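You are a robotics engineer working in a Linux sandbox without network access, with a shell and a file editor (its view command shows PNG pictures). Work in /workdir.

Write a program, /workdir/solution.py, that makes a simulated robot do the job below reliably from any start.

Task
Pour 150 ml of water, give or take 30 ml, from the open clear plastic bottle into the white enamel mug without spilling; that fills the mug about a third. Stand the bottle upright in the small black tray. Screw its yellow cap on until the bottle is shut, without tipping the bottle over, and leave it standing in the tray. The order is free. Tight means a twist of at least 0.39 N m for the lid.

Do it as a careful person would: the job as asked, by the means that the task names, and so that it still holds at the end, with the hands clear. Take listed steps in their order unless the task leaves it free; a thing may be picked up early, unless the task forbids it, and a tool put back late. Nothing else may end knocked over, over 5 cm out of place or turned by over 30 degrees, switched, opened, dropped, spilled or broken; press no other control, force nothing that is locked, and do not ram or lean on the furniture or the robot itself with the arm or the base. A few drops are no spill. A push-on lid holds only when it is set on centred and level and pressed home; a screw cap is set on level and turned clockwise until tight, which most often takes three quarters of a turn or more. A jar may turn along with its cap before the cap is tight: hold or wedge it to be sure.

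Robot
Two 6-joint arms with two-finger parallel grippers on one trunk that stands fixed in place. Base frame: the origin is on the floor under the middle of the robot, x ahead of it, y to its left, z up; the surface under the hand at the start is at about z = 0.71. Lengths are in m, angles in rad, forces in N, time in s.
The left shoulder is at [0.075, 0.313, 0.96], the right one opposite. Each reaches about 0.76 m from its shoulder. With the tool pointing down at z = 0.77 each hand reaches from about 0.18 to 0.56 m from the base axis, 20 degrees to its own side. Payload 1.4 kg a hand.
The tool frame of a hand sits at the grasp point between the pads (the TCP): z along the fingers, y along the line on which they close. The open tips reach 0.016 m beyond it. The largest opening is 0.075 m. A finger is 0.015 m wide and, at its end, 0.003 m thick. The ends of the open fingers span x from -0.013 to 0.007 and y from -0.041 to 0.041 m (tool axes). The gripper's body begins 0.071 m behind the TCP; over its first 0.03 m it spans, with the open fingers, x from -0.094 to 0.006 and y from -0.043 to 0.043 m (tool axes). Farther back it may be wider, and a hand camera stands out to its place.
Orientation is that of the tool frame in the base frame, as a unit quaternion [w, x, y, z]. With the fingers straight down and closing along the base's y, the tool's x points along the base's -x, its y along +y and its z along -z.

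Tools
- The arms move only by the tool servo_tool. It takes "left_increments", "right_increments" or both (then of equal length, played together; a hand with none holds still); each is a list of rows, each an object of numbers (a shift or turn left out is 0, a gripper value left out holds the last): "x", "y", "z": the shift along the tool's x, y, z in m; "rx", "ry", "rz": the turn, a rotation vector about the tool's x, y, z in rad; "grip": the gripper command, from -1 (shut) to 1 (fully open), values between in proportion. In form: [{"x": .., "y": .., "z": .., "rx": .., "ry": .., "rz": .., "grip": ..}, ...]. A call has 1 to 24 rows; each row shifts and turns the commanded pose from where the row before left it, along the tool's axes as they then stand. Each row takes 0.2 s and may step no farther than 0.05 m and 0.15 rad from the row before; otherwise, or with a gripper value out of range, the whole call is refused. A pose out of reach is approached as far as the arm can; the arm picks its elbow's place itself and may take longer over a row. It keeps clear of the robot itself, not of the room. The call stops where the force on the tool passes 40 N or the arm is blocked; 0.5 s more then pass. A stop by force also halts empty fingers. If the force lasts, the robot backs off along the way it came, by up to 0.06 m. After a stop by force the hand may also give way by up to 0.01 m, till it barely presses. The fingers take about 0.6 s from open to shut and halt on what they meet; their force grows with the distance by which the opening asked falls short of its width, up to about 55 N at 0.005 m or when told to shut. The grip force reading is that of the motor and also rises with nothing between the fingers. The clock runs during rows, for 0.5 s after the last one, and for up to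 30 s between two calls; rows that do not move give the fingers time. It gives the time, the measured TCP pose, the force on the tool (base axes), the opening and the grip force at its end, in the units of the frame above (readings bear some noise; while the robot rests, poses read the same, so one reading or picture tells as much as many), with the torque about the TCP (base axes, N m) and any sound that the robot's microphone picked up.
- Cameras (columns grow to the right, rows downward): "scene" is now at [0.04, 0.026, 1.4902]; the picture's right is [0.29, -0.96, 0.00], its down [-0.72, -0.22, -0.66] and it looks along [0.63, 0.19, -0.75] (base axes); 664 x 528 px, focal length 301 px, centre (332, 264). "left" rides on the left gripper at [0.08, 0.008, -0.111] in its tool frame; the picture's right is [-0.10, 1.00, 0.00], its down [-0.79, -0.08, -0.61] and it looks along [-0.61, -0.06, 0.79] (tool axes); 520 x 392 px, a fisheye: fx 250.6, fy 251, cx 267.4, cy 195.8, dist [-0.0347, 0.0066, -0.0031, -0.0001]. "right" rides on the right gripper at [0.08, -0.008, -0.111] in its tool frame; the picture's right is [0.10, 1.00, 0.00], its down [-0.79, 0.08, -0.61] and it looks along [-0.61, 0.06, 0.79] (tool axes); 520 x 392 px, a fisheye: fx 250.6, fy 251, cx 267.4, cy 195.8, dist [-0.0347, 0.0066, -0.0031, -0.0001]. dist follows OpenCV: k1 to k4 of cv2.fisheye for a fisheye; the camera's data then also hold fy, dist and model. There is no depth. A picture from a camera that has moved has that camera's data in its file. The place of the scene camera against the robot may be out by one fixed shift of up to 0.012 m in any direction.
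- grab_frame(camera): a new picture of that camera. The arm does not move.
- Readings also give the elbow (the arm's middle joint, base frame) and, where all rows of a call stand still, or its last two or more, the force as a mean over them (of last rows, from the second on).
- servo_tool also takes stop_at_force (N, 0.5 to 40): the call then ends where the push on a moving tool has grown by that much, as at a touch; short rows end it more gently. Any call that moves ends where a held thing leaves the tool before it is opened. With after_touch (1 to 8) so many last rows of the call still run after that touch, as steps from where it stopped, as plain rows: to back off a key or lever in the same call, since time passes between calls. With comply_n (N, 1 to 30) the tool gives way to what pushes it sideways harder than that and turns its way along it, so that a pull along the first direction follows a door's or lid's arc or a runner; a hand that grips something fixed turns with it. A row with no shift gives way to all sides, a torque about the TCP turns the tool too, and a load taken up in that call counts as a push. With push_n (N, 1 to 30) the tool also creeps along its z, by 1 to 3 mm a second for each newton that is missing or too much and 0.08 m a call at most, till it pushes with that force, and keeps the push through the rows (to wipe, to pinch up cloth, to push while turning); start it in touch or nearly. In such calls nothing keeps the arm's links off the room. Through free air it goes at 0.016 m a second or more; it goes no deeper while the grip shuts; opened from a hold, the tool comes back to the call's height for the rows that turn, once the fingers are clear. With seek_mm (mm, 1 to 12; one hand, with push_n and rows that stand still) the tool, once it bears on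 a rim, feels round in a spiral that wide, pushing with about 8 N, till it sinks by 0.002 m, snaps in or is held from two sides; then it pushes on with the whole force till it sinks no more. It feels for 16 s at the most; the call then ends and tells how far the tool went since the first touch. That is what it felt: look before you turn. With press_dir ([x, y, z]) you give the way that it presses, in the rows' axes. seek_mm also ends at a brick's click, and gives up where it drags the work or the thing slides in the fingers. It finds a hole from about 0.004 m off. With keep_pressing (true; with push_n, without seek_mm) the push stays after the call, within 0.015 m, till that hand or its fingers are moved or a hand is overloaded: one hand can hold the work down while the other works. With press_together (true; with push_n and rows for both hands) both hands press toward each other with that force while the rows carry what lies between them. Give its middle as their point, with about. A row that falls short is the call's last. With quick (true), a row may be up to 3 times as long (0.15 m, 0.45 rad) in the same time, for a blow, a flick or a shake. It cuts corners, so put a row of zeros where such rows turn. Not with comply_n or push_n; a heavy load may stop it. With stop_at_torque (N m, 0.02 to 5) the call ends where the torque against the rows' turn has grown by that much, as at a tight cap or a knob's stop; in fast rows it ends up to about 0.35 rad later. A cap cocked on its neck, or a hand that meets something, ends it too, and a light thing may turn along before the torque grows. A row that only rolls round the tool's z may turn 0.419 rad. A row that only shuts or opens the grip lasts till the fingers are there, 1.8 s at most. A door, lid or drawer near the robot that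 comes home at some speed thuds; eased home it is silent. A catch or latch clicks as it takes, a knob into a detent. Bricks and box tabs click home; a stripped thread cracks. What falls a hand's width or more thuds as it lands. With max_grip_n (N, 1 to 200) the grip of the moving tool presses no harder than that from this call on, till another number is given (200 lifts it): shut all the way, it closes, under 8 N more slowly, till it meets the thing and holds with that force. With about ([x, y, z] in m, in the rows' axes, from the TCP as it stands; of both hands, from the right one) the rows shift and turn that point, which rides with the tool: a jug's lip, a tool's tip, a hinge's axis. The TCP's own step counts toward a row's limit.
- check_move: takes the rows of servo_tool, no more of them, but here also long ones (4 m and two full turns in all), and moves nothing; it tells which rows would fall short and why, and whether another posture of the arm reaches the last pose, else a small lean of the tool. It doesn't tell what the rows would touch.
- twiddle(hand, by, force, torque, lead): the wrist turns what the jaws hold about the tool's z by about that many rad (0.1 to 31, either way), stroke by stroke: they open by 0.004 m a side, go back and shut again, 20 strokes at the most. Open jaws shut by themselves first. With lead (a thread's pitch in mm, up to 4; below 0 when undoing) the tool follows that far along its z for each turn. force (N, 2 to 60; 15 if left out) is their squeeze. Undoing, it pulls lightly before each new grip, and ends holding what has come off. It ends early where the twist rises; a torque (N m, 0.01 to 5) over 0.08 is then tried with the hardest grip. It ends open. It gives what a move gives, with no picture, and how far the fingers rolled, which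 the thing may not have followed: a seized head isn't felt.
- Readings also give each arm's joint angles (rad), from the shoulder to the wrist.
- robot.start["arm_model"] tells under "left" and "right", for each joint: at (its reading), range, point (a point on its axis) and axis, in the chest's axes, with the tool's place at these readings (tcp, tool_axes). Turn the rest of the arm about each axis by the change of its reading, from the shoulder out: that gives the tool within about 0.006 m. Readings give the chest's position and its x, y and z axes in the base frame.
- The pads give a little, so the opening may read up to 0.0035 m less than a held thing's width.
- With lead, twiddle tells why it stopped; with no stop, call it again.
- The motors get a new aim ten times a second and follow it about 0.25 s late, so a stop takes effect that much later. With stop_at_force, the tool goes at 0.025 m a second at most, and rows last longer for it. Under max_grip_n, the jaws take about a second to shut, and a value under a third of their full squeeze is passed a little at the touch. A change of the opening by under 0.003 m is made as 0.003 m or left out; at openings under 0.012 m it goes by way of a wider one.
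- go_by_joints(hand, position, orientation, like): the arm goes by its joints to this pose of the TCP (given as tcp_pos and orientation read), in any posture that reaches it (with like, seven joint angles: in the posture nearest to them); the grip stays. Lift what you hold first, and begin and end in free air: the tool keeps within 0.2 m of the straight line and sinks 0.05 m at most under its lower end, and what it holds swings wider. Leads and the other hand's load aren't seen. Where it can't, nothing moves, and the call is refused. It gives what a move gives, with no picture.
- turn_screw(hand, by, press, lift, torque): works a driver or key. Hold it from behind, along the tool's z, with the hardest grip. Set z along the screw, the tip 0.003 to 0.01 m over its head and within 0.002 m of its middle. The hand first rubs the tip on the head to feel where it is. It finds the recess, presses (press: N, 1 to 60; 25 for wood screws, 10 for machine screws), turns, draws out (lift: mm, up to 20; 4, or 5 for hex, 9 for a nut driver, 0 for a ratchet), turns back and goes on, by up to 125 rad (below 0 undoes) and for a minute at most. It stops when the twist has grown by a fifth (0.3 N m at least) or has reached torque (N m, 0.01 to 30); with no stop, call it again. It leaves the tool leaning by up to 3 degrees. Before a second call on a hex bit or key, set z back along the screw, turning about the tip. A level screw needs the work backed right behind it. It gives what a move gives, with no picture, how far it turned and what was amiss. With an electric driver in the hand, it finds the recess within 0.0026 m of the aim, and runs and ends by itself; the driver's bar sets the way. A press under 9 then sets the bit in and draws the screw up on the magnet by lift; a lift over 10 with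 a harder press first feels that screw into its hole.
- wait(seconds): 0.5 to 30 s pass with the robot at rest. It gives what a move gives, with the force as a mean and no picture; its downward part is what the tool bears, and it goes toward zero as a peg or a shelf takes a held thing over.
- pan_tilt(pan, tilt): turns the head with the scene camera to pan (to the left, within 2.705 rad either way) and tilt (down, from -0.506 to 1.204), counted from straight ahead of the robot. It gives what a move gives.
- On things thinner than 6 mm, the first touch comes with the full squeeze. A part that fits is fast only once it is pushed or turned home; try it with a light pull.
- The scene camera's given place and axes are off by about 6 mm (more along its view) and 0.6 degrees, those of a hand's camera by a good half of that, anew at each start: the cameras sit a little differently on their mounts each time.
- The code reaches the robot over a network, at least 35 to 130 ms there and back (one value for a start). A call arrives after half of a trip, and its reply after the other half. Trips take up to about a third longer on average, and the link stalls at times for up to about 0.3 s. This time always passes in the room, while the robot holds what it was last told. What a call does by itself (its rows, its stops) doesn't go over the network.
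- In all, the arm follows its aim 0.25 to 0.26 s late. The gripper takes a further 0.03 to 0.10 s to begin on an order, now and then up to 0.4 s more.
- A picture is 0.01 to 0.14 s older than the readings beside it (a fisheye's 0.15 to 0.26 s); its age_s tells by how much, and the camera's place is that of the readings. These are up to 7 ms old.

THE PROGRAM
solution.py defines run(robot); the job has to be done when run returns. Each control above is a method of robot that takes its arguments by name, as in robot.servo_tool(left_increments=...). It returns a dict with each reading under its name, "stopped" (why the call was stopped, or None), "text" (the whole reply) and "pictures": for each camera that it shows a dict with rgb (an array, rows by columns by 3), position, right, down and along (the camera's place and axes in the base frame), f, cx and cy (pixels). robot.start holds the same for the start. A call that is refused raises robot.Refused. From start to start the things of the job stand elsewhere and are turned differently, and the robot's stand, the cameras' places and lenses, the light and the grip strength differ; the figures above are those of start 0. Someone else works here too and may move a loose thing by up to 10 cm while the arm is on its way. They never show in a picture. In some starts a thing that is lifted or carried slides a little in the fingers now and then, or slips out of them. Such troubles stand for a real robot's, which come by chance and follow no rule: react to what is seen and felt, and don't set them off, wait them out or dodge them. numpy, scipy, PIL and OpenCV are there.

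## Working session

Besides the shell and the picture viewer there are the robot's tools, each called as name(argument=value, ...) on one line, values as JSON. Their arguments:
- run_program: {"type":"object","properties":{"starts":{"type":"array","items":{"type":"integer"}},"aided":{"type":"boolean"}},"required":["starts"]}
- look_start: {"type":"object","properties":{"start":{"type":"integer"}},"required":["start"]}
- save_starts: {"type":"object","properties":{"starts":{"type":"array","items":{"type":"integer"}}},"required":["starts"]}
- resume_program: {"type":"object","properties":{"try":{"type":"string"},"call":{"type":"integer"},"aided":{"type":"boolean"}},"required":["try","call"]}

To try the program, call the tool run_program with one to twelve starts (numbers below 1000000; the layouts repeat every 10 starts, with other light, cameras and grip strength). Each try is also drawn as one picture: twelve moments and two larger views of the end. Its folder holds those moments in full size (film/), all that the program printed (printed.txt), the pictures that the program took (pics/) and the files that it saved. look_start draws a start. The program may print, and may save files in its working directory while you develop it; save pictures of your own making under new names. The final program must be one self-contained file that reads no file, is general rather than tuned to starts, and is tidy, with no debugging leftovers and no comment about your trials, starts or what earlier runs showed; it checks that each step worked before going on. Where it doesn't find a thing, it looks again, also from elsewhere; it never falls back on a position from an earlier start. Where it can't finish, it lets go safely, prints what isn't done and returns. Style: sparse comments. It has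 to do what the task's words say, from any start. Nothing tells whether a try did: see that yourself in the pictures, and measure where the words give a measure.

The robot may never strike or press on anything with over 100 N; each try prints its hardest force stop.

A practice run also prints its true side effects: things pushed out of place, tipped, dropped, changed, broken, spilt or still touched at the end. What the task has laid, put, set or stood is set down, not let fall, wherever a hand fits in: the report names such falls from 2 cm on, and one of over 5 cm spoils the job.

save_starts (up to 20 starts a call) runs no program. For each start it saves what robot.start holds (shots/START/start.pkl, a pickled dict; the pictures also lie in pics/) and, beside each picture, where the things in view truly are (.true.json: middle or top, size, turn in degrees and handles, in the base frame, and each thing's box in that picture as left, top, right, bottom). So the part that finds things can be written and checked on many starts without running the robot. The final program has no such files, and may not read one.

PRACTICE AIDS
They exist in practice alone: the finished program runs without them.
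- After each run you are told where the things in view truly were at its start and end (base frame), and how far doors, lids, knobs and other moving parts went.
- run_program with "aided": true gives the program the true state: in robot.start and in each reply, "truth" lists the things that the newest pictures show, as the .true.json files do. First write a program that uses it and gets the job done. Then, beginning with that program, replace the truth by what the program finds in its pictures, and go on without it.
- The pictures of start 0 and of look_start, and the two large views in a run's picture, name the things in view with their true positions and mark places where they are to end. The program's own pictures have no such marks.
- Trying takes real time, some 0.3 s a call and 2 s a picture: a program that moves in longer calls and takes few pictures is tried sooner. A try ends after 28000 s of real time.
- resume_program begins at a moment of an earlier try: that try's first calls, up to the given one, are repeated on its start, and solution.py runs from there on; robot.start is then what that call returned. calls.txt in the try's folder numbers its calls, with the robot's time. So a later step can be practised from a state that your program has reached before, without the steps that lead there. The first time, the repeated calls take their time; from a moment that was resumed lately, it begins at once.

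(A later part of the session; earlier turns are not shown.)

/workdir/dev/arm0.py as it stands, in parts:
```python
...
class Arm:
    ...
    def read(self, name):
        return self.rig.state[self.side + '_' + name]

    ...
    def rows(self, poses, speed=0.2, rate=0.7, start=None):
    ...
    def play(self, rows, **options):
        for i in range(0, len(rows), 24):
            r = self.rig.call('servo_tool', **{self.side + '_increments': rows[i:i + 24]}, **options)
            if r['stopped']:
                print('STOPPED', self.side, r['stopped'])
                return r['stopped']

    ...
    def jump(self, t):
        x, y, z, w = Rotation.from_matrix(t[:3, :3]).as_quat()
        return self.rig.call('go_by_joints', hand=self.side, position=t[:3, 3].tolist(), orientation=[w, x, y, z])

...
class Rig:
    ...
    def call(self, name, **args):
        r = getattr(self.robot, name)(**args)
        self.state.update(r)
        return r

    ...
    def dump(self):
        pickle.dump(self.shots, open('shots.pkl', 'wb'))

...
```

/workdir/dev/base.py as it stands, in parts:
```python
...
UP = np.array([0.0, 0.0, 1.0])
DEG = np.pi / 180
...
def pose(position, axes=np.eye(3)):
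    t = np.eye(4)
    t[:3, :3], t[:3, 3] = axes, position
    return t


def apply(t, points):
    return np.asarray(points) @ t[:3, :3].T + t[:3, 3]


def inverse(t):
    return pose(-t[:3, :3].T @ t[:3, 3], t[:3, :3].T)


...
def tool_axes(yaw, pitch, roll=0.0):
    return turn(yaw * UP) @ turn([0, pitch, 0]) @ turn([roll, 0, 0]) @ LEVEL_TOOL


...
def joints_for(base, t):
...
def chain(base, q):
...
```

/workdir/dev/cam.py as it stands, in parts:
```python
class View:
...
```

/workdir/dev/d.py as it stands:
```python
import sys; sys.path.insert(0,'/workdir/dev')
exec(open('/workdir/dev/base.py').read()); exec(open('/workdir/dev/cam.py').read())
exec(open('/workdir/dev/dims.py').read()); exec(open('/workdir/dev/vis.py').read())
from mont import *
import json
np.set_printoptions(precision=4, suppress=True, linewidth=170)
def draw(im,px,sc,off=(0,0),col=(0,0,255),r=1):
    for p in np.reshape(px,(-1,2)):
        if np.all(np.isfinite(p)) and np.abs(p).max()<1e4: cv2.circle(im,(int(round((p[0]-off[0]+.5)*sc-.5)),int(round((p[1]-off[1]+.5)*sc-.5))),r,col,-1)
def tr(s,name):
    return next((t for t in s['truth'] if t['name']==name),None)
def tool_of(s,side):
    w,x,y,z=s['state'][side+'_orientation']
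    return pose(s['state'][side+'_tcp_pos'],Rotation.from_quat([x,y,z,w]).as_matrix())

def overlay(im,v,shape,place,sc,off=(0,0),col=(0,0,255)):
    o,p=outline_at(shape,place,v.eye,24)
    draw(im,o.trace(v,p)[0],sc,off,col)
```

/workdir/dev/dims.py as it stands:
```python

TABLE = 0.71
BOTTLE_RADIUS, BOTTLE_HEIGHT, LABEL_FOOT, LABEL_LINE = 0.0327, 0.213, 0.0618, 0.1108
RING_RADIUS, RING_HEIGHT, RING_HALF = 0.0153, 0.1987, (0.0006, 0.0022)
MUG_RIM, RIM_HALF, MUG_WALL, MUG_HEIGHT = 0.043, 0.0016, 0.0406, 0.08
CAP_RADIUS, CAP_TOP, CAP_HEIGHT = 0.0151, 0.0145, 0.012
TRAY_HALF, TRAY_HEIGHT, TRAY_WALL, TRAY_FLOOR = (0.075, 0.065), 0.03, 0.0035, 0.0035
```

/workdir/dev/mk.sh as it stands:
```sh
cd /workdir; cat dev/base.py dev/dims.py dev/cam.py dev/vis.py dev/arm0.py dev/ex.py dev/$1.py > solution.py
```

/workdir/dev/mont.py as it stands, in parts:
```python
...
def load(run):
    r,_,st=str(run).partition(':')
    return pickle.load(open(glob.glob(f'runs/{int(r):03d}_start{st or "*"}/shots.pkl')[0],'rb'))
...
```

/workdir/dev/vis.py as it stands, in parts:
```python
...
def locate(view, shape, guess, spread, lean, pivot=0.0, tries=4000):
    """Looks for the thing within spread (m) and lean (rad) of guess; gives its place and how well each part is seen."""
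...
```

View /workdir/dev/m0.png

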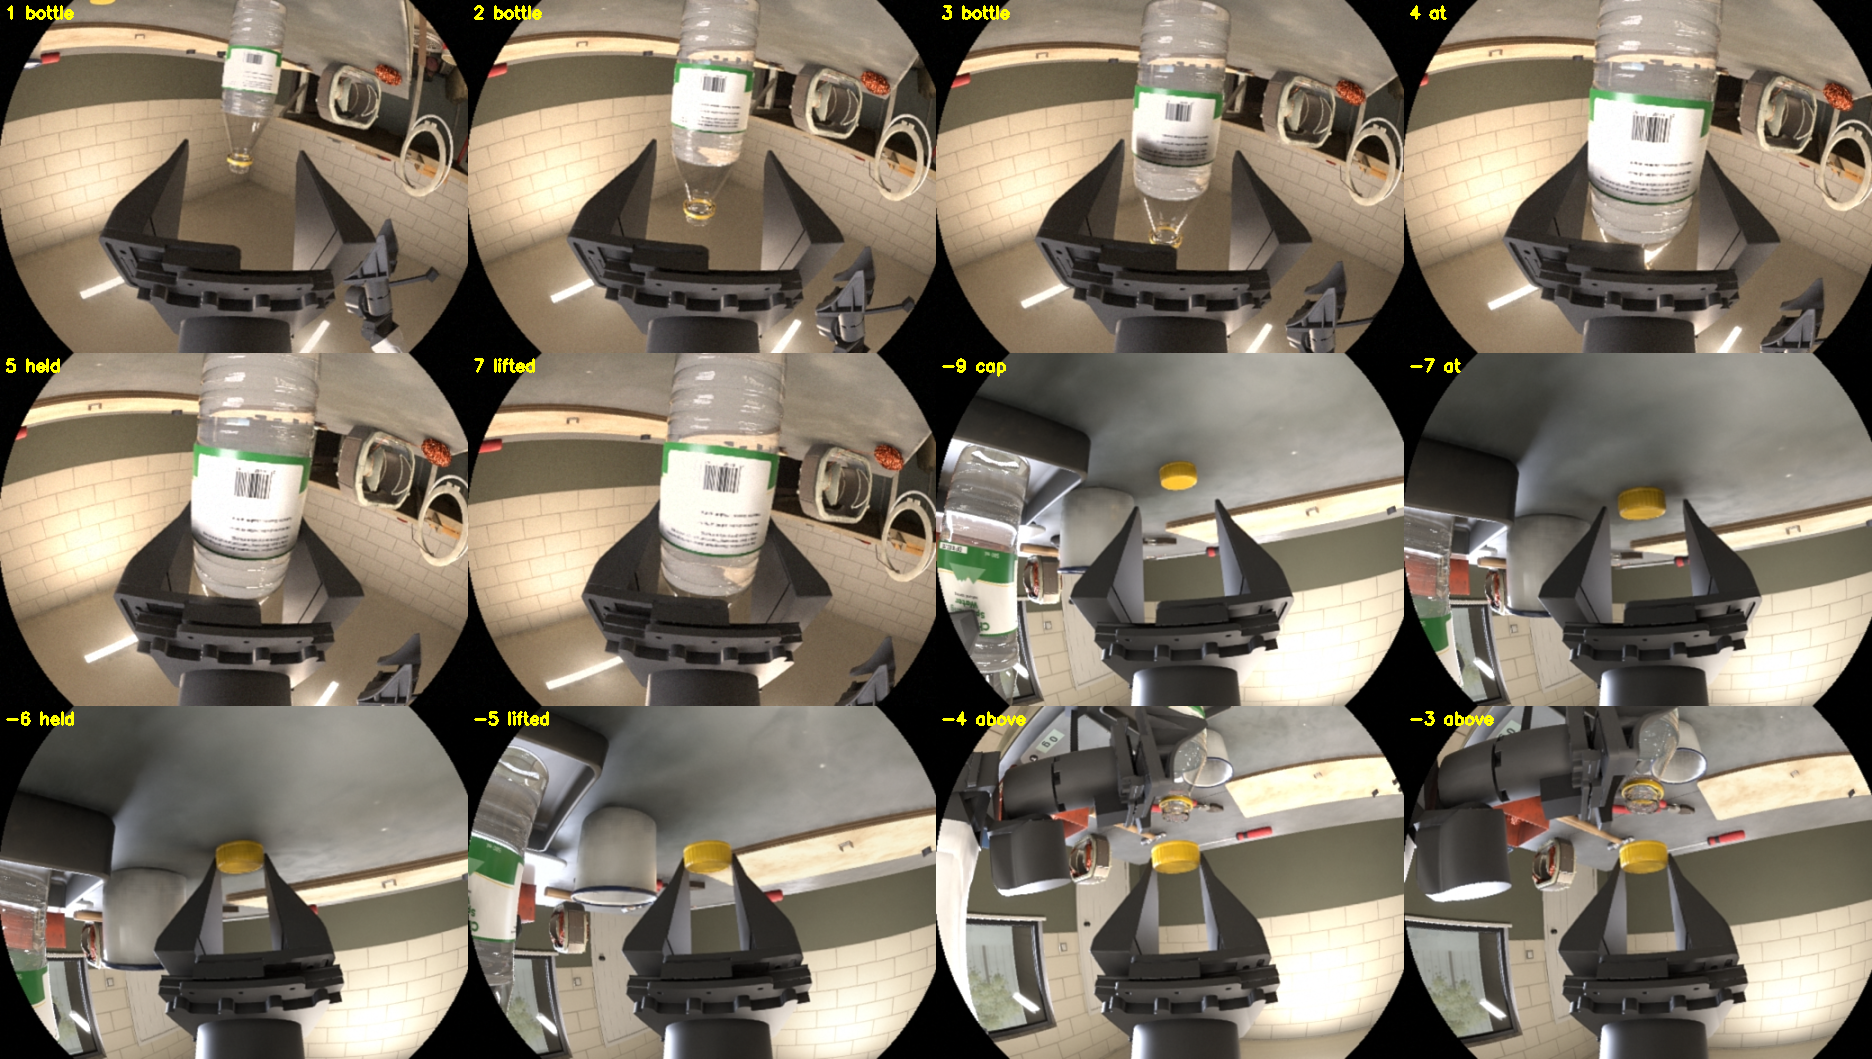

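View /workdir/runs/007_start0/film.png

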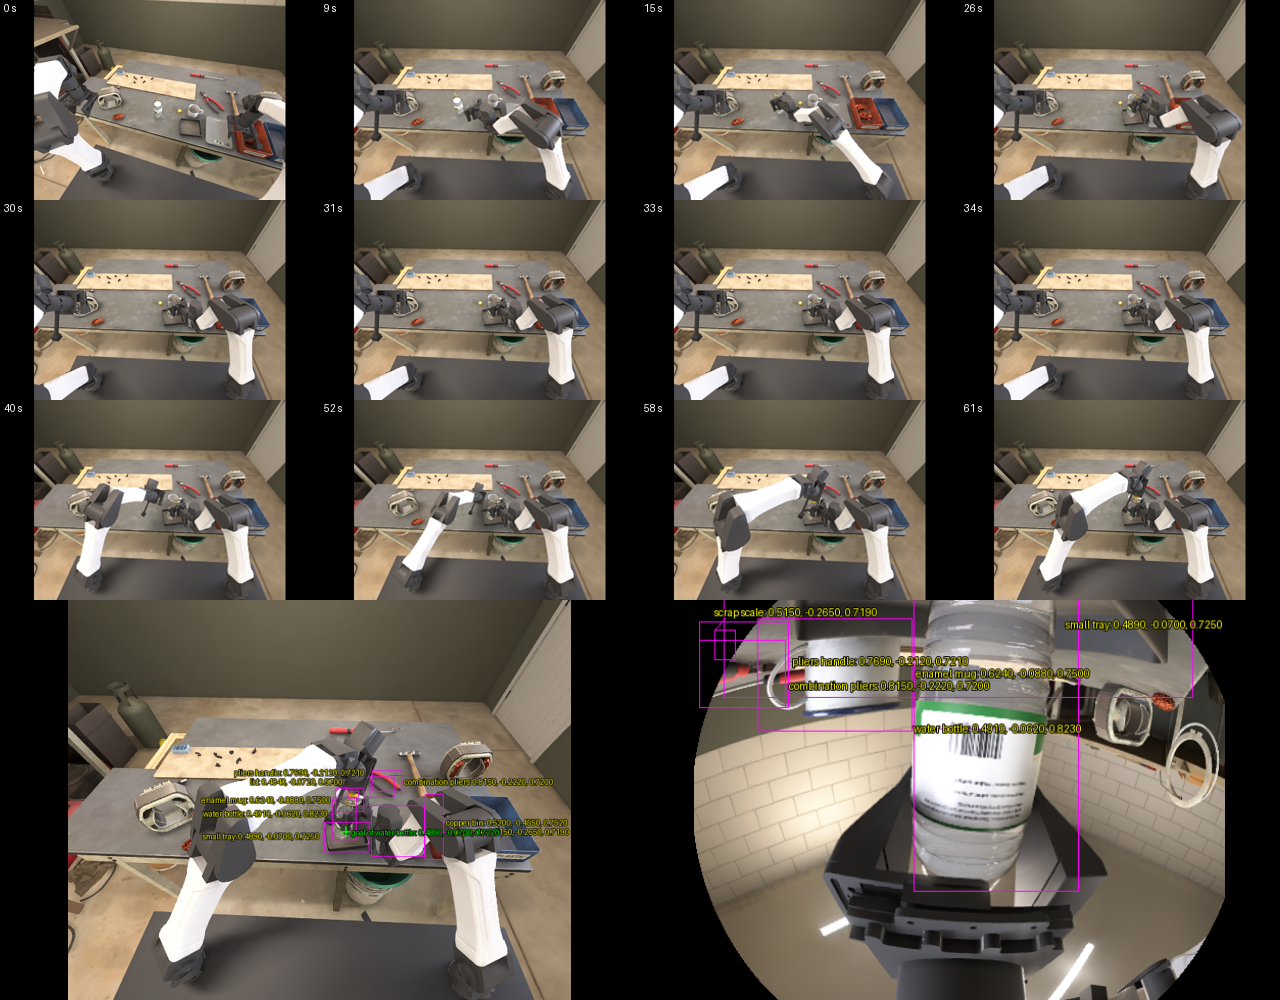

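```bash
cd /workdir; sed -n 14,30p runs/007_start0/calls.txt | cut -c1-300; cat > dev/q.py <<'EOF'
exec(open('dev/d.py').read())
S=load(7)
for i in (3,4,5,7,8,9,15,16):
    s=S[i]; T=tool_of(s,'right'); z=T[:3,2]; y=T[:3,1]
    print(i,s['tag'],T[:3,3],'pitch',round(-np.arcsin(z[2])/DEG,1),'yaw',round(np.arctan2(z[1],z[0])/DEG,1),'roll',round(np.arcsin(y[2])/DEG,1),np.array(s['state']['right_joint angles']), tr(s,'water bottle')['tilt'])
    if s['camera']=='right':
        v=View(s['pic']); g=T@inverse(pose([0.004,0,0.108],tool_axes(0,12*DEG)))
        p,sup=locate(v,label_outline,g,.01,.05,.085)
        L=inverse(g)@p; print('    inhand',apply(L,.108*UP)*1000,L[:3,2]/DEG,sup)
for i in (19,20,21,22,23,24):
    s=S[i]; T=tool_of(s,'left'); z=T[:3,2]; y=T[:3,1]
    print(i,s['tag'],T[:3,3],'pitch',round(-np.arcsin(z[2])/DEG,1),'yaw',round(np.arctan2(z[1],z[0])/DEG,1),'roll',round(np.arcsin(y[2])/DEG,1))
EOF
python3 dev/q.py
```

```text
14 13.8 s grab_frame
15 15.4 s servo_tool
16 16.1 s servo_tool
17 17.2 s wait
18 17.2 s grab_frame
19 18.8 s servo_tool
20 19.8 s wait
21 19.9 s grab_frame
22 19.9 s grab_frame
23 21.3 s servo_tool
24 22.4 s wait
25 22.4 s grab_frame
26 25.8 s servo_tool
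27 26.8 s wait
28 26.9 s grab_frame
29 28.4 s servo_tool
30 29.4 s servo_tool
3 bottle [0.5028 0.1719 0.8296] pitch 9.9 yaw 46.3 roll 1.9 [ 0.817  1.021  0.     1.606 -0.883  1.581  0.037] 0
    inhand [ 15.5278   3.6457 105.265 ] [-0.0044  0.7219 57.2912] [0.3279 0.6572]
4 at [0.535  0.2051 0.8313] pitch 9.4 yaw 45.9 roll 1.9 [ 0.819  1.159  0.     1.297 -0.721  1.588  0.035] 0
    inhand [ -0.0656  -0.4093 105.9256] [ 0.8122  0.0298 57.29  ] [0.7921 0.8678]
5 held [0.5362 0.2035 0.83  ] pitch 9.7 yaw 45.4 roll 1.8 [ 0.817  1.161  0.     1.295 -0.716  1.595  0.035] 0
    inhand [  0.7337   3.6274 107.1568] [ 0.3111  0.2652 57.2943] [0.651  0.4399]
7 lifted [0.5259 0.1907 0.8408] pitch 18.8 yaw 45.4 roll 1.5 [ 0.815  1.045  0.     1.318 -0.468  1.592  0.035] 5
    inhand [  0.1056   2.9527 107.4094] [-3.8813 -0.369  57.163 ] [0.7834 0.0833]
8 over [ 0.4834 -0.0568  0.9011] pitch 9.1 yaw 45.1 roll 4.9 [ 0.389  0.449  0.     2.379 -1.084  1.178  0.019] 7
    inhand [  0.067    2.1071 107.4267] [-3.8925 -0.5495 57.1608] [0.7975 0.    ]
9 down [ 0.4881 -0.0561  0.857 ] pitch 8.9 yaw 45.1 roll 2.4 [ 0.389  0.635  0.     2.363 -1.258  1.18  -0.021] 6
15 down [ 0.4913 -0.0557  0.8339] pitch 8.9 yaw 45.1 roll 2.4 [ 0.389  0.737  0.     2.337 -1.333  1.18  -0.021] 6
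16 stood [ 0.4913 -0.0557  0.834 ] pitch 8.9 yaw 45.1 roll 2.4 [ 0.389  0.737  0.     2.335 -1.333  1.18  -0.021] 6
    inhand [  0.0304   3.706  107.4881] [-4.0718 -0.5331 57.1484] [0.7419 0.4504]
19 cap [0.6044 0.0375 0.7463] pitch 50.1 yaw -25.8 roll 0.0
20 at [0.6223 0.0336 0.7276] pitch 50.0 yaw -25.7 roll -0.0
21 held [0.622  0.0334 0.7275] pitch 50.1 yaw -25.8 roll 0.0
22 lifted [0.6166 0.036  0.7889] pitch 51.9 yaw -25.8 roll -0.0
23 above [ 0.448  -0.0494  0.9913] pitch 48.1 yaw -26.3 roll -0.1
24 above [ 0.486  -0.0673  0.981 ] pitch 49.9 yaw -26.2 roll -0.1
```

```bash
cd /workdir; cat > dev/e6.py <<'EOF'

def run(robot):
    rig = Rig(robot)
    L, R = rig.left, rig.right
    log = []
    def qm(a):
        q = np.array(a.read('joint angles')); return joints_for(a.base, a.tool)[0]
    cmd = {}
    def rec(a, tag):
        qc = joints_for(a.base, cmd[a.side])[0]
        log.append((a.side, tag, rig.state['time_s'], qc, qm(a), np.array(a.read('ft_force')), np.array(a.read('wrist_torque')), np.array(a.read('joint angles'))))
    def goq(a, q, tag, **kw):
        T = chain(a.base, q)[-1]
        a.play(a.rows([T], start=cmd[a.side], **kw)); cmd[a.side] = T; rec(a, tag)
    def loops(a):
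        q = joints_for(a.base, cmd[a.side])[0]
        sg = np.array([1, -1, 1, -1, 1, 1]) * np.array([.5, .5, .5, 1, 1, 1])
        for d in [.015] * 6 + [-.015] * 8 + [0, 0] + [.1, 0, -.1, 0]:
            q = q + d * sg; goq(a, q, f'{d}')
        rig.call('wait', seconds=5); rec(a, 'wait')
        q = q + .2 * sg; goq(a, q, 'slow', speed=.02, rate=.1)
        q = q - .2 * sg; goq(a, q, 'fast', speed=.24, rate=.7)
        rig.call('wait', seconds=2); rec(a, 'wait')
    try:
        T = pose([0.45, 0.3, 0.98], tool_axes(0, 45 * DEG)); L.jump(T); cmd['left'] = T; rec(L, 'jump')
        loops(L)
        T = pose([0.55, 0.3, 0.92], tool_axes(0, 15 * DEG)); L.jump(T); cmd['left'] = T; rec(L, 'jump')
        loops(L)
        T = pose([0.45, -0.1, 0.98], tool_axes(0.5, 15 * DEG)); R.jump(T); cmd['right'] = T; rec(R, 'jump')
        loops(R)
    finally:
        pickle.dump(log, open('log.pkl', 'wb'))
EOF
sh dev/mk.sh e6
```

```text
(no output)
```

run_program(starts=[0], aided=true)

```text
start 0: the program ran to its end; ended at 96 s after 77 calls; force stops 0; side effects: none; picture: runs/008_start0/film.png
truly, at the start (base frame, m): water bottle middle [0.539, 0.193, 0.816], turned -158.0 degrees; enamel mug middle [0.624, -0.088, 0.75], turned -89.0 degrees; small tray middle [0.489, -0.07, 0.725], turned 99.0 degrees; scrap scale tare button middle [0.429, -0.32, 0.729], slid to -0.0 (shut 0.0, open 0.002); scrap scale middle [0.515, -0.265, 0.719], turned -90.0 degrees; finished copper bundle middle [0.5, -0.46, 0.737], turned -105.0 degrees; copper bin middle [0.52, -0.455, 0.752], turned -90.0 degrees; finished copper bundle middle [0.585, -0.45, 0.737], turned -80.0 degrees; copper wire ball middle [0.421, 0.487, 0.728], turned -62.0 degrees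; plain winding frame middle [0.5, 0.581, 0.791], turned -53.0 degrees; plastic bin middle [0.52, -0.625, 0.752], turned -90.0 degrees; nearly stripped stator middle [0.533, 0.606, 0.791], turned -53.0 degrees; pliers handle middle [0.769, -0.212, 0.721], turned to 0.0 degrees (shut 0.0, open 32.0); copper wire middle [0.557, 0.544, 0.771]; terminal winding frame middle [0.566, 0.631, 0.792], turned -53.0 degrees; lid middle [0.62, 0.03, 0.716], turned -90.0 degrees
truly, at the end (base frame, m): water bottle middle [0.539, 0.193, 0.816], turned -158.0 degrees; enamel mug middle [0.624, -0.088, 0.75], turned -89.0 degrees; small tray middle [0.489, -0.07, 0.725], turned 99.0 degrees; scrap scale middle [0.515, -0.265, 0.719], turned -90.0 degrees; copper wire middle [0.557, 0.544, 0.771]; copper wire ball middle [0.421, 0.487, 0.728], turned -62.0 degrees; scrap scale tare button middle [0.429, -0.32, 0.729], slid to -0.0 (shut 0.0, open 0.002); plain winding frame middle [0.5, 0.581, 0.791], turned -53.0 degrees; lid middle [0.62, 0.03, 0.716], turned -90.0 degrees; nearly stripped stator middle [0.533, 0.606, 0.791], turned -53.0 degrees; terminal winding frame middle [0.566, 0.631, 0.792], turned -53.0 degrees; plywood board middle [0.876, 0.373, 0.716], turned -89.0 degrees; pliers handle middle [0.769, -0.212, 0.721], turned to 0.0 degrees (shut 0.0, open 32.0); broken plastic piece middle [0.876, 0.446, 0.728], turned 50.0 degrees; copper bin middle [0.52, -0.455, 0.752], turned -90.0 degrees; finished copper bundle middle [0.5, -0.46, 0.737], turned -105.0 degrees
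truly, parts that move: scrap scale tare button slides from 0 (shut) to 2 (open) mm: -0 at the start, -0 to -0 on the way, -0 at the end; pliers handle turns from 0 (shut) to 32 (open) degrees: 0 at the start, 0 to 0 on the way, 0 at the end
```

```bash
cd /workdir; cat > dev/q.py <<'EOF'
exec(open('dev/d.py').read())
np.set_printoptions(precision=1, suppress=True, linewidth=170, floatmode='fixed')
for side,tag,t,qc,qm,F,T,raw in pickle.load(open('runs/008_start0/log.pkl','rb')):
    print(side[0],f'{tag:7s}{t:6.1f}',' '.join(f'{a:6.1f}' for a in (qc-qm)*1000),' F',F,' T',(T*100).astype(int))
EOF
python3 dev/q.py
```

```text
l jump      1.2   -1.8  -12.5   16.9  -10.3    2.0   -3.1  F [ 0.9  1.0 -1.1]  T [  2  -2 -10]
l 0.015     2.0    1.9  -10.4    7.2   -9.4    6.1    5.7  F [ 4.8 -0.8  1.3]  T [-9  7 -2]
l 0.015     2.7    4.8   -9.4    8.7   -8.6    3.2    6.2  F [ 4.7 -1.3  1.4]  T [-5  9  0]
l 0.015     3.5    3.0   -9.9   11.2  -14.2    9.4    5.7  F [5.2 0.5 1.4]  T [-9 10 -2]
l 0.015     4.2    4.0   -5.1    2.9   -5.7    8.5    4.6  F [ 3.9 -0.5  1.3]  T [-7  9  3]
l 0.015     5.0    4.2   -7.8    5.9   -8.7    7.6    4.6  F [ 3.3 -0.3  0.2]  T [-6  9  1]
l 0.015     5.7    1.9   -8.1    8.4  -11.6    6.2    8.3  F [ 3.1 -0.8  0.7]  T [-5  3  0]
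l -0.015    6.5   -3.1    0.1   -1.4    3.5   -0.7   -2.7  F [ 1.6 -0.2 -1.9]  T [ 6 -6 -1]
l -0.015    7.2    1.2    7.4   -9.4    8.5   -7.9   -4.0  F [-1.4  1.1 -0.2]  T [ 3  3 -8]
l -0.015    8.1   -1.2    9.5   -9.2    3.9   -8.8   -2.6  F [-0.3  0.5 -0.8]  T [ 2 -4 -3]
l -0.015    8.9    3.5   12.9  -14.9   12.8  -13.6    1.5  F [-3.2  0.0 -1.2]  T [ 7 -6 -1]
l -0.015    9.6   -3.3   10.1  -10.2    3.7   -5.6   -2.4  F [-5.2  0.8 -1.4]  T [3 0 5]
l -0.015   10.4   -0.6    6.5   -6.6    3.2   -7.7   -1.7  F [-4.7 -0.2 -2.6]  T [ 4 -6  4]
l -0.015   11.2   -1.6    4.4   -9.0    5.8   -7.7   -1.8  F [-6.6 -0.7 -3.1]  T [ 1 -9  6]
l -0.015   12.0   -2.1    5.9   -6.4    3.6  -10.6   -5.1  F [-5.7  0.4 -3.1]  T [  7 -12   0]
l 0        12.8   -2.5    6.0   -6.1    3.2  -10.4   -5.3  F [-3.3  0.8 -1.6]  T [ 5 -5  1]
l 0        13.5   -2.1    6.0   -5.8    2.8  -10.6   -5.1  F [-2.9  1.2 -1.3]  T [ 5 -5  1]
l 0.1      14.5    1.5   -5.5    0.4   -0.9    7.4    3.8  F [ 4.6 -0.9  1.6]  T [-8  6 -3]
l 0        15.2    1.9   -5.5    0.0   -0.5    7.1    4.0  F [4.3 0.4 0.9]  T [-6  6 -2]
l -0.1     16.2   -3.4   11.7  -19.0   14.9   -9.8   -6.0  F [-4.5  0.9 -2.3]  T [ 3 -5 -5]
l 0        16.9   -2.1   11.0  -18.4   13.2   -8.4    0.2  F [-3.6  1.5 -1.9]  T [ 3 -7  0]
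l wait     22.5   -1.4   10.0  -16.3   12.0   -8.9    0.6  F [-3.0  0.3 -0.5]  T [ 1 -8  0]
l slow     27.4    4.9  -10.9    8.9  -11.6    6.8    6.7  F [ 3.2  0.0 -0.6]  T [-7 -3 -4]
l fast     28.6   -1.1    8.7   -8.4    7.3   -7.7   -2.8  F [-5.6  0.5 -2.7]  T [ 7 -9  6]
l wait     31.1   -0.1    8.5   -7.3    6.4  -10.9   -1.0  F [-3.5  0.6 -1.2]  T [ 1 -6 -1]
l jump     32.3    1.6   14.7    9.8  -12.1    8.8    3.4  F [ 0.6 -0.4  3.0]  T [-7 12 -3]
l 0.015    33.1    3.3    0.6    4.4   -9.2    5.5    8.5  F [ 1.9 -0.1  1.1]  T [-4  6 -4]
l 0.015    33.8    2.9   -7.0    2.6   -5.9    2.2    6.2  F [ 0.2 -0.7  0.0]  T [-3  3  3]
l 0.015    34.6    0.7  -10.1    4.9  -13.5    7.4    1.3  F [ 4.0 -1.4 -1.6]  T [-1 14  0]
l 0.015    35.3    2.4  -15.1    2.4    1.2    4.9    6.0  F [ 5.2 -0.2 -3.4]  T [-3  7  6]
l 0.015    36.1    3.9  -13.4    6.6   -9.8    3.4    6.2  F [ 5.9 -0.7 -2.1]  T [-11   5   0]
l 0.015    36.8    3.8  -16.5    5.3   -4.6    2.6    7.5  F [ 3.3 -0.2 -1.1]  T [-7  9 -4]
l -0.015   37.6    0.8   -7.8   -1.1    4.7   -8.1   -1.7  F [ 0.3  0.1 -1.4]  T [ 1 -2 -4]
l -0.015   38.4   -4.8   -0.2   -8.7    1.0    1.2   -4.4  F [-0.6  0.4 -2.3]  T [-3 -9 -2]
l -0.015   39.1   -3.5    5.1   -9.6   12.1   -8.1   -3.4  F [-2.6  0.2  0.6]  T [ 3 -3  2]
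l -0.015   39.9   -6.5   10.6   -8.8    8.5   -4.9   -4.1  F [-4.2 -0.3  0.5]  T [ 3 -5  3]
l -0.015   40.6   -6.5    9.6   -3.3    1.2   -3.8   -8.7  F [-3.7  0.1  0.3]  T [ 3 -6  1]
l -0.015   41.4   -7.4    6.0   -3.4    5.4   -1.1  -10.8  F [-3.4  1.3  0.7]  T [ 2 -5  6]
l -0.015   42.1   -4.9    4.1   -5.8   12.0   -0.7   -6.6  F [-5.1  0.7  2.0]  T [ 0 -2  1]
l -0.015   42.9   -6.6    4.5   -8.0   12.0    2.3   -4.8  F [-0.4 -0.9 -1.3]  T [  3 -12   9]
l 0        43.6   -5.1    4.2   -8.1   12.5    0.9   -4.4  F [-3.3  1.0 -0.1]  T [ 1 -8  4]
l 0        44.4   -4.8    5.2   -7.7   11.2    0.6   -4.3  F [-3.3 -0.3  0.6]  T [ 6 -9  3]
l 0.1      45.3   -1.4   -6.1    3.6  -11.0   11.7    6.8  F [ 4.4 -0.3 -0.7]  T [-5 11 -4]
l 0        46.1   -1.4   -5.7    3.7  -11.5   11.7    6.8  F [ 2.8  0.3 -0.5]  T [-3  6 -4]
l -0.1     47.0   -0.6   12.3  -13.5   12.5  -10.6   -3.6  F [-3.7 -0.3  1.4]  T [ 8 -2  5]
l 0        47.8   -0.0   12.6  -13.9   12.6  -11.2   -3.4  F [-3.4  0.5  1.3]  T [ 4 -6  5]
l wait     53.4    0.2   12.0  -12.5   11.7  -11.5   -3.3  F [-2.3  0.0  1.3]  T [ 2 -9  3]
l slow     59.9    2.7  -10.7   -0.5    2.4    8.9    4.0  F [ 2.9  0.5 -0.6]  T [-4  9  0]
l fast     61.0    1.0   10.0   -6.3    3.2  -10.5   -1.9  F [-3.1  1.4  1.6]  T [4 2 1]
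l wait     63.6    1.3   10.0   -5.7    2.6  -10.8   -1.8  F [-3.3  1.0  2.2]  T [ 0 -1  3]
r jump     64.9    3.9   -9.4    7.8   -7.2    1.8    0.3  F [ 4.1  1.8 -0.5]  T [-1 10 -5]
r 0.015    65.6    6.4   -9.9    6.4   -8.6    1.8    8.9  F [ 2.0  0.1 -1.0]  T [-5 -1 -9]
r 0.015    66.4    3.8   -9.2    6.6   -7.6    3.3    5.7  F [2.7 1.1 0.4]  T [-10   1  -2]
r 0.015    67.2    7.0  -12.3    9.1  -12.4   -1.0    8.2  F [ 1.6 -0.3  0.1]  T [-9  5 -2]
r 0.015    67.9    5.8  -10.8   10.9  -14.2   -0.8    7.8  F [2.8 0.4 0.8]  T [-9  9 -2]
r 0.015    68.7    2.8  -10.7    8.0   -4.9    6.8    5.9  F [2.6 2.0 2.8]  T [-9  7 -9]
r 0.015    69.4    4.4   -9.4   -0.6    3.3    1.6    5.9  F [3.7 1.8 0.3]  T [-8  6 -6]
r -0.015   70.2    1.0   -2.4   -5.7    7.3   -6.2   -5.2  F [ 0.9  0.9 -2.1]  T [ 5 -2  4]
r -0.015   70.9   -3.4    5.3  -10.5    5.8   -5.3   -6.2  F [-1.3 -0.3 -0.5]  T [-1  5  9]
r -0.015   71.7   -3.2    9.5   -8.8    2.6   -9.2   -6.1  F [-3.2 -0.9  0.0]  T [ 8 -3  5]
r -0.015   72.4   -4.6   11.3  -12.2    8.3   -3.9   -5.6  F [-2.9 -1.2 -1.2]  T [ 9 -1  4]
r -0.015   73.2   -1.9   12.2   -9.0    2.8   -7.6   -9.3  F [-2.8 -0.4 -0.3]  T [ 6 -3 -3]
r -0.015   73.9   -3.4    9.8  -11.7    7.5   -3.2   -5.7  F [-4.3 -2.2 -0.1]  T [ 9 -5  4]
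r -0.015   74.7   -4.6    9.8  -10.5    5.2   -3.5   -3.3  F [-5.5 -2.5 -1.4]  T [12 -4  5]
r -0.015   75.5   -6.3   11.3   -6.9   -2.2   -1.0   -7.7  F [-2.4 -0.7 -0.4]  T [11  0  4]
r 0        76.2   -6.8   10.7   -6.7   -1.7    2.2   -8.2  F [-3.6 -1.3 -0.3]  T [ 7 -2  5]
r 0        77.0   -6.8   11.0   -6.5   -2.2    2.2   -8.2  F [-3.3 -1.2 -0.7]  T [7 1 0]
r 0.1      77.9    0.9   -4.4    0.3   -6.2    8.3    6.2  F [ 3.1  0.2 -2.6]  T [ -2 -10  -5]
r 0        78.7    1.3   -4.9    0.2   -5.7    7.8    6.3  F [ 2.1  0.7 -1.5]  T [-9 -4 -4]
r -0.1     79.6   -2.8    9.1   -7.0    1.4  -10.0   -5.5  F [-4.8 -1.2 -1.4]  T [ 9 -6  1]
r 0        80.4   -3.1    8.9   -6.8    1.4   -7.1   -6.0  F [-3.0 -0.8 -1.0]  T [ 6 -3  3]
r wait     86.0   -2.5    9.1   -5.6   -0.1   -7.6   -5.8  F [-2.8 -0.9  0.3]  T [ 8 -7  4]
r slow     92.1    2.1   -2.2    5.0  -15.0    6.1    5.2  F [ 2.6  2.6 -1.4]  T [-4 -4 -7]
r fast     93.2   -2.8   14.5  -10.2   -0.8  -10.1   -5.5  F [-3.4 -1.4 -1.6]  T [10 -7  0]
r wait     95.8   -2.5   13.3  -10.0    0.3  -10.4   -5.4  F [-4.1 -0.2 -0.5]  T [ 9 -1  3]
```

```bash
cd /workdir; cat > dev/q.py <<'EOF'
exec(open('dev/d.py').read())
np.set_printoptions(precision=1, suppress=True, linewidth=170, floatmode='fixed')
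def jac(base,q):
    fr=chain(base,q); p=fr[-1][:3,3]
    ax=[UP,fr[0][:3,1],fr[1][:3,1],fr[2][:3,1],fr[3][:3,2],fr[4][:3,0]]
    pt=[base]+[f[:3,3] for f in fr[:5]]
    return np.array([np.r_[np.cross(a,p-o),a] for a,o in zip(ax,pt)]).T
A=[];B=[];C=[]
for side,tag,t,qc,qm,F,T,raw in pickle.load(open('runs/008_start0/log.pkl','rb')):
    q=raw[[0,1,3,4,5,6]]-[0,0,0,0,np.pi/2,0]; q[4]*=-1
    tau=-jac(np.array([.06,.3 if side=='left' else -.3,.96]),q).T@np.r_[F,T]
    A.append(qc-q);B.append(tau);C.append(qc-qm)
    if side=='left' and t<31: print(side[0],f'{tag:7s}{t:6.1f}',' '.join(f'{a:6.1f}' for a in (qc-q)*1000),' |',' '.join(f'{a:6.1f}' for a in (qm-q)*1000),' | tau',' '.join(f'{a:6.2f}' for a in tau))
A,B,C=map(np.array,(A,B,C))
for j in range(6):
    for X in (A,C):
        k=np.polyfit(X[:,j],B[:,j],1); print(j,k.round(3).tolist(),np.corrcoef(X[:,j],B[:,j])[0,1].round(2),(np.abs(X[:,j]).mean()*1000).round(1),np.abs(B[:,j]).mean().round(3),end='   |  ')
    print()
EOF
python3 dev/q.py
```

```text
l jump      1.2    1.7  -11.7   16.0  -10.1   -1.6    2.8  |    3.5    0.7   -0.9    0.2   -3.6    5.9  | tau  -0.29  -0.41  -0.19   0.05  -0.11  -0.13
l 0.015     2.0   12.2  -12.2    9.5  -13.1   24.4   23.8  |   10.3   -1.8    2.2   -3.7   18.4   18.1  | tau   0.31   0.32   1.61   1.08   0.20   0.09
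l 0.015     2.7   24.7   -7.7    8.0   -8.1   56.4   53.8  |   19.8    1.7   -0.7    0.5   53.3   47.6  | tau   0.47   0.32   1.59   1.04   0.23   0.10
l 0.015     3.5   41.2   -9.2   10.5  -15.1   81.4   82.8  |   38.2    0.6   -0.7   -0.9   72.0   77.0  | tau  -0.26   0.30   1.69   1.12  -0.04   0.03
l 0.015     4.2   55.7   -4.7    3.0   -5.1  112.4  115.8  |   51.6    0.4    0.1    0.7  103.9  111.2  | tau   0.08   0.29   1.35   0.86   0.07   0.10
l 0.015     5.0   70.2   -7.2    4.5   -8.1  143.4  144.8  |   65.9    0.6   -1.4    0.6  135.8  140.1  | tau   0.02  -0.11   0.77   0.57   0.03   0.07
l 0.015     5.7   88.7   -7.7    7.0  -12.1  174.4  171.8  |   86.8    0.4   -1.5   -0.5  168.2  163.5  | tau   0.21   0.14   0.98   0.67   0.11   0.07
l -0.015    6.5   77.2    1.8   -2.5    2.9  152.4  153.8  |   80.3    1.7   -1.1   -0.5  153.1  156.5  | tau   0.04  -0.70  -0.33   0.07  -0.05  -0.06
l -0.015    7.2   57.7    7.3   -8.0    6.9  128.4  122.8  |   56.5   -0.1    1.4   -1.6  136.3  126.8  | tau  -0.32  -0.06  -0.45  -0.33  -0.12  -0.12
l -0.015    8.1   45.2    9.8   -8.5    2.9  101.4   91.8  |   46.4    0.3    0.7   -0.9  110.2   94.3  | tau  -0.16  -0.25  -0.35  -0.14  -0.08  -0.06
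l -0.015    8.9   26.7   13.3  -14.0   10.9   72.4   59.8  |   23.2    0.4    0.8   -1.9   86.1   58.2  | tau   0.05  -0.31  -1.18  -0.74  -0.02  -0.06
l -0.015    9.6   17.2   10.8   -9.5    2.9   36.4   31.8  |   20.5    0.7    0.6   -0.8   42.1   34.2  | tau  -0.32  -0.40  -1.80  -1.23  -0.17  -0.02
l -0.015   10.4   -0.3    7.3   -8.0    1.9    9.4    1.8  |    0.3    0.8   -1.4   -1.3   17.2    3.4  | tau   0.05  -0.80  -2.09  -1.25  -0.02   0.01
l -0.015   11.2  -12.8    4.8   -8.5    4.9  -23.6  -27.2  |  -11.3    0.4    0.5   -0.8  -15.9  -25.5  | tau   0.19  -0.94  -2.73  -1.67   0.06   0.07
l -0.015   12.0  -27.3    7.3   -6.0    2.9  -50.6  -54.2  |  -25.2    1.4    0.4   -0.7  -40.0  -49.1  | tau  -0.21  -0.92  -2.47  -1.46  -0.14  -0.06
l 0        12.8  -27.3    7.3   -6.0    2.9  -50.6  -54.2  |  -24.9    1.3    0.1   -0.3  -40.2  -48.9  | tau  -0.35  -0.48  -1.37  -0.84  -0.19  -0.06
l 0        13.5  -27.3    7.3   -6.0    2.9  -50.6  -54.2  |  -25.2    1.2   -0.3    0.1  -40.0  -49.1  | tau  -0.50  -0.38  -1.16  -0.71  -0.25  -0.08
l 0.1      14.5   67.7   -4.7    1.0   -1.1  131.4  135.8  |   66.1    0.7    0.6   -0.2  124.0  132.0  | tau   0.26   0.41   1.67   1.07   0.17   0.08
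l 0        15.2   67.7   -4.7    1.0   -1.1  131.4  135.8  |   65.8    0.8    1.0   -0.5  124.3  131.7  | tau  -0.25   0.16   1.31   0.90  -0.07   0.02
l -0.1     16.2  -25.3   12.3  -20.0   14.9  -52.6  -53.2  |  -22.0    0.6   -1.0    0.0  -42.8  -47.3  | tau  -0.34  -0.72  -1.95  -1.17  -0.15  -0.09
l 0        16.9  -27.3   12.3  -20.0   12.9  -54.6  -58.2  |  -25.3    1.3   -1.6   -0.2  -46.1  -58.4  | tau  -0.61  -0.57  -1.55  -0.92  -0.28  -0.08
l wait     22.5  -27.3   12.3  -18.0   12.9  -54.6  -58.2  |  -25.9    2.2   -1.7    0.9  -45.7  -58.9  | tau  -0.15  -0.06  -0.85  -0.60  -0.07  -0.02
l slow     27.4  164.7  -10.7    9.0  -10.1  334.4  333.8  |  159.8    0.2    0.1    1.5  327.7  327.1  | tau  -0.17  -0.33   0.48   0.49  -0.07   0.00
l fast     28.6  -29.3   10.3   -9.0    7.9  -50.6  -58.2  |  -28.3    1.6   -0.6    0.6  -42.9  -55.4  | tau  -0.31  -0.80  -2.32  -1.41  -0.20  -0.02
0 [1.313, -0.105] 0.18 29.9 0.263   |  0 [38.759, -0.065] 0.45 3.1 0.263   |  
1 [10.007, -0.184] 0.18 8.9 0.437   |  1 [11.143, -0.181] 0.2 8.7 0.437   |  
2 [98.437, -0.014] 0.76 7.8 0.93   |  2 [100.062, -0.023] 0.75 7.5 0.93   |  
3 [-38.324, -0.148] -0.54 7.1 0.465   |  3 [-39.284, -0.142] -0.54 7.0 0.465   |  
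4 [0.325, -0.05] 0.19 58.4 0.125   |  4 [11.208, -0.021] 0.55 6.3 0.125   |  
5 [0.26, -0.018] 0.32 59.2 0.059   |  5 [9.666, -0.005] 0.78 5.0 0.059   |  
```

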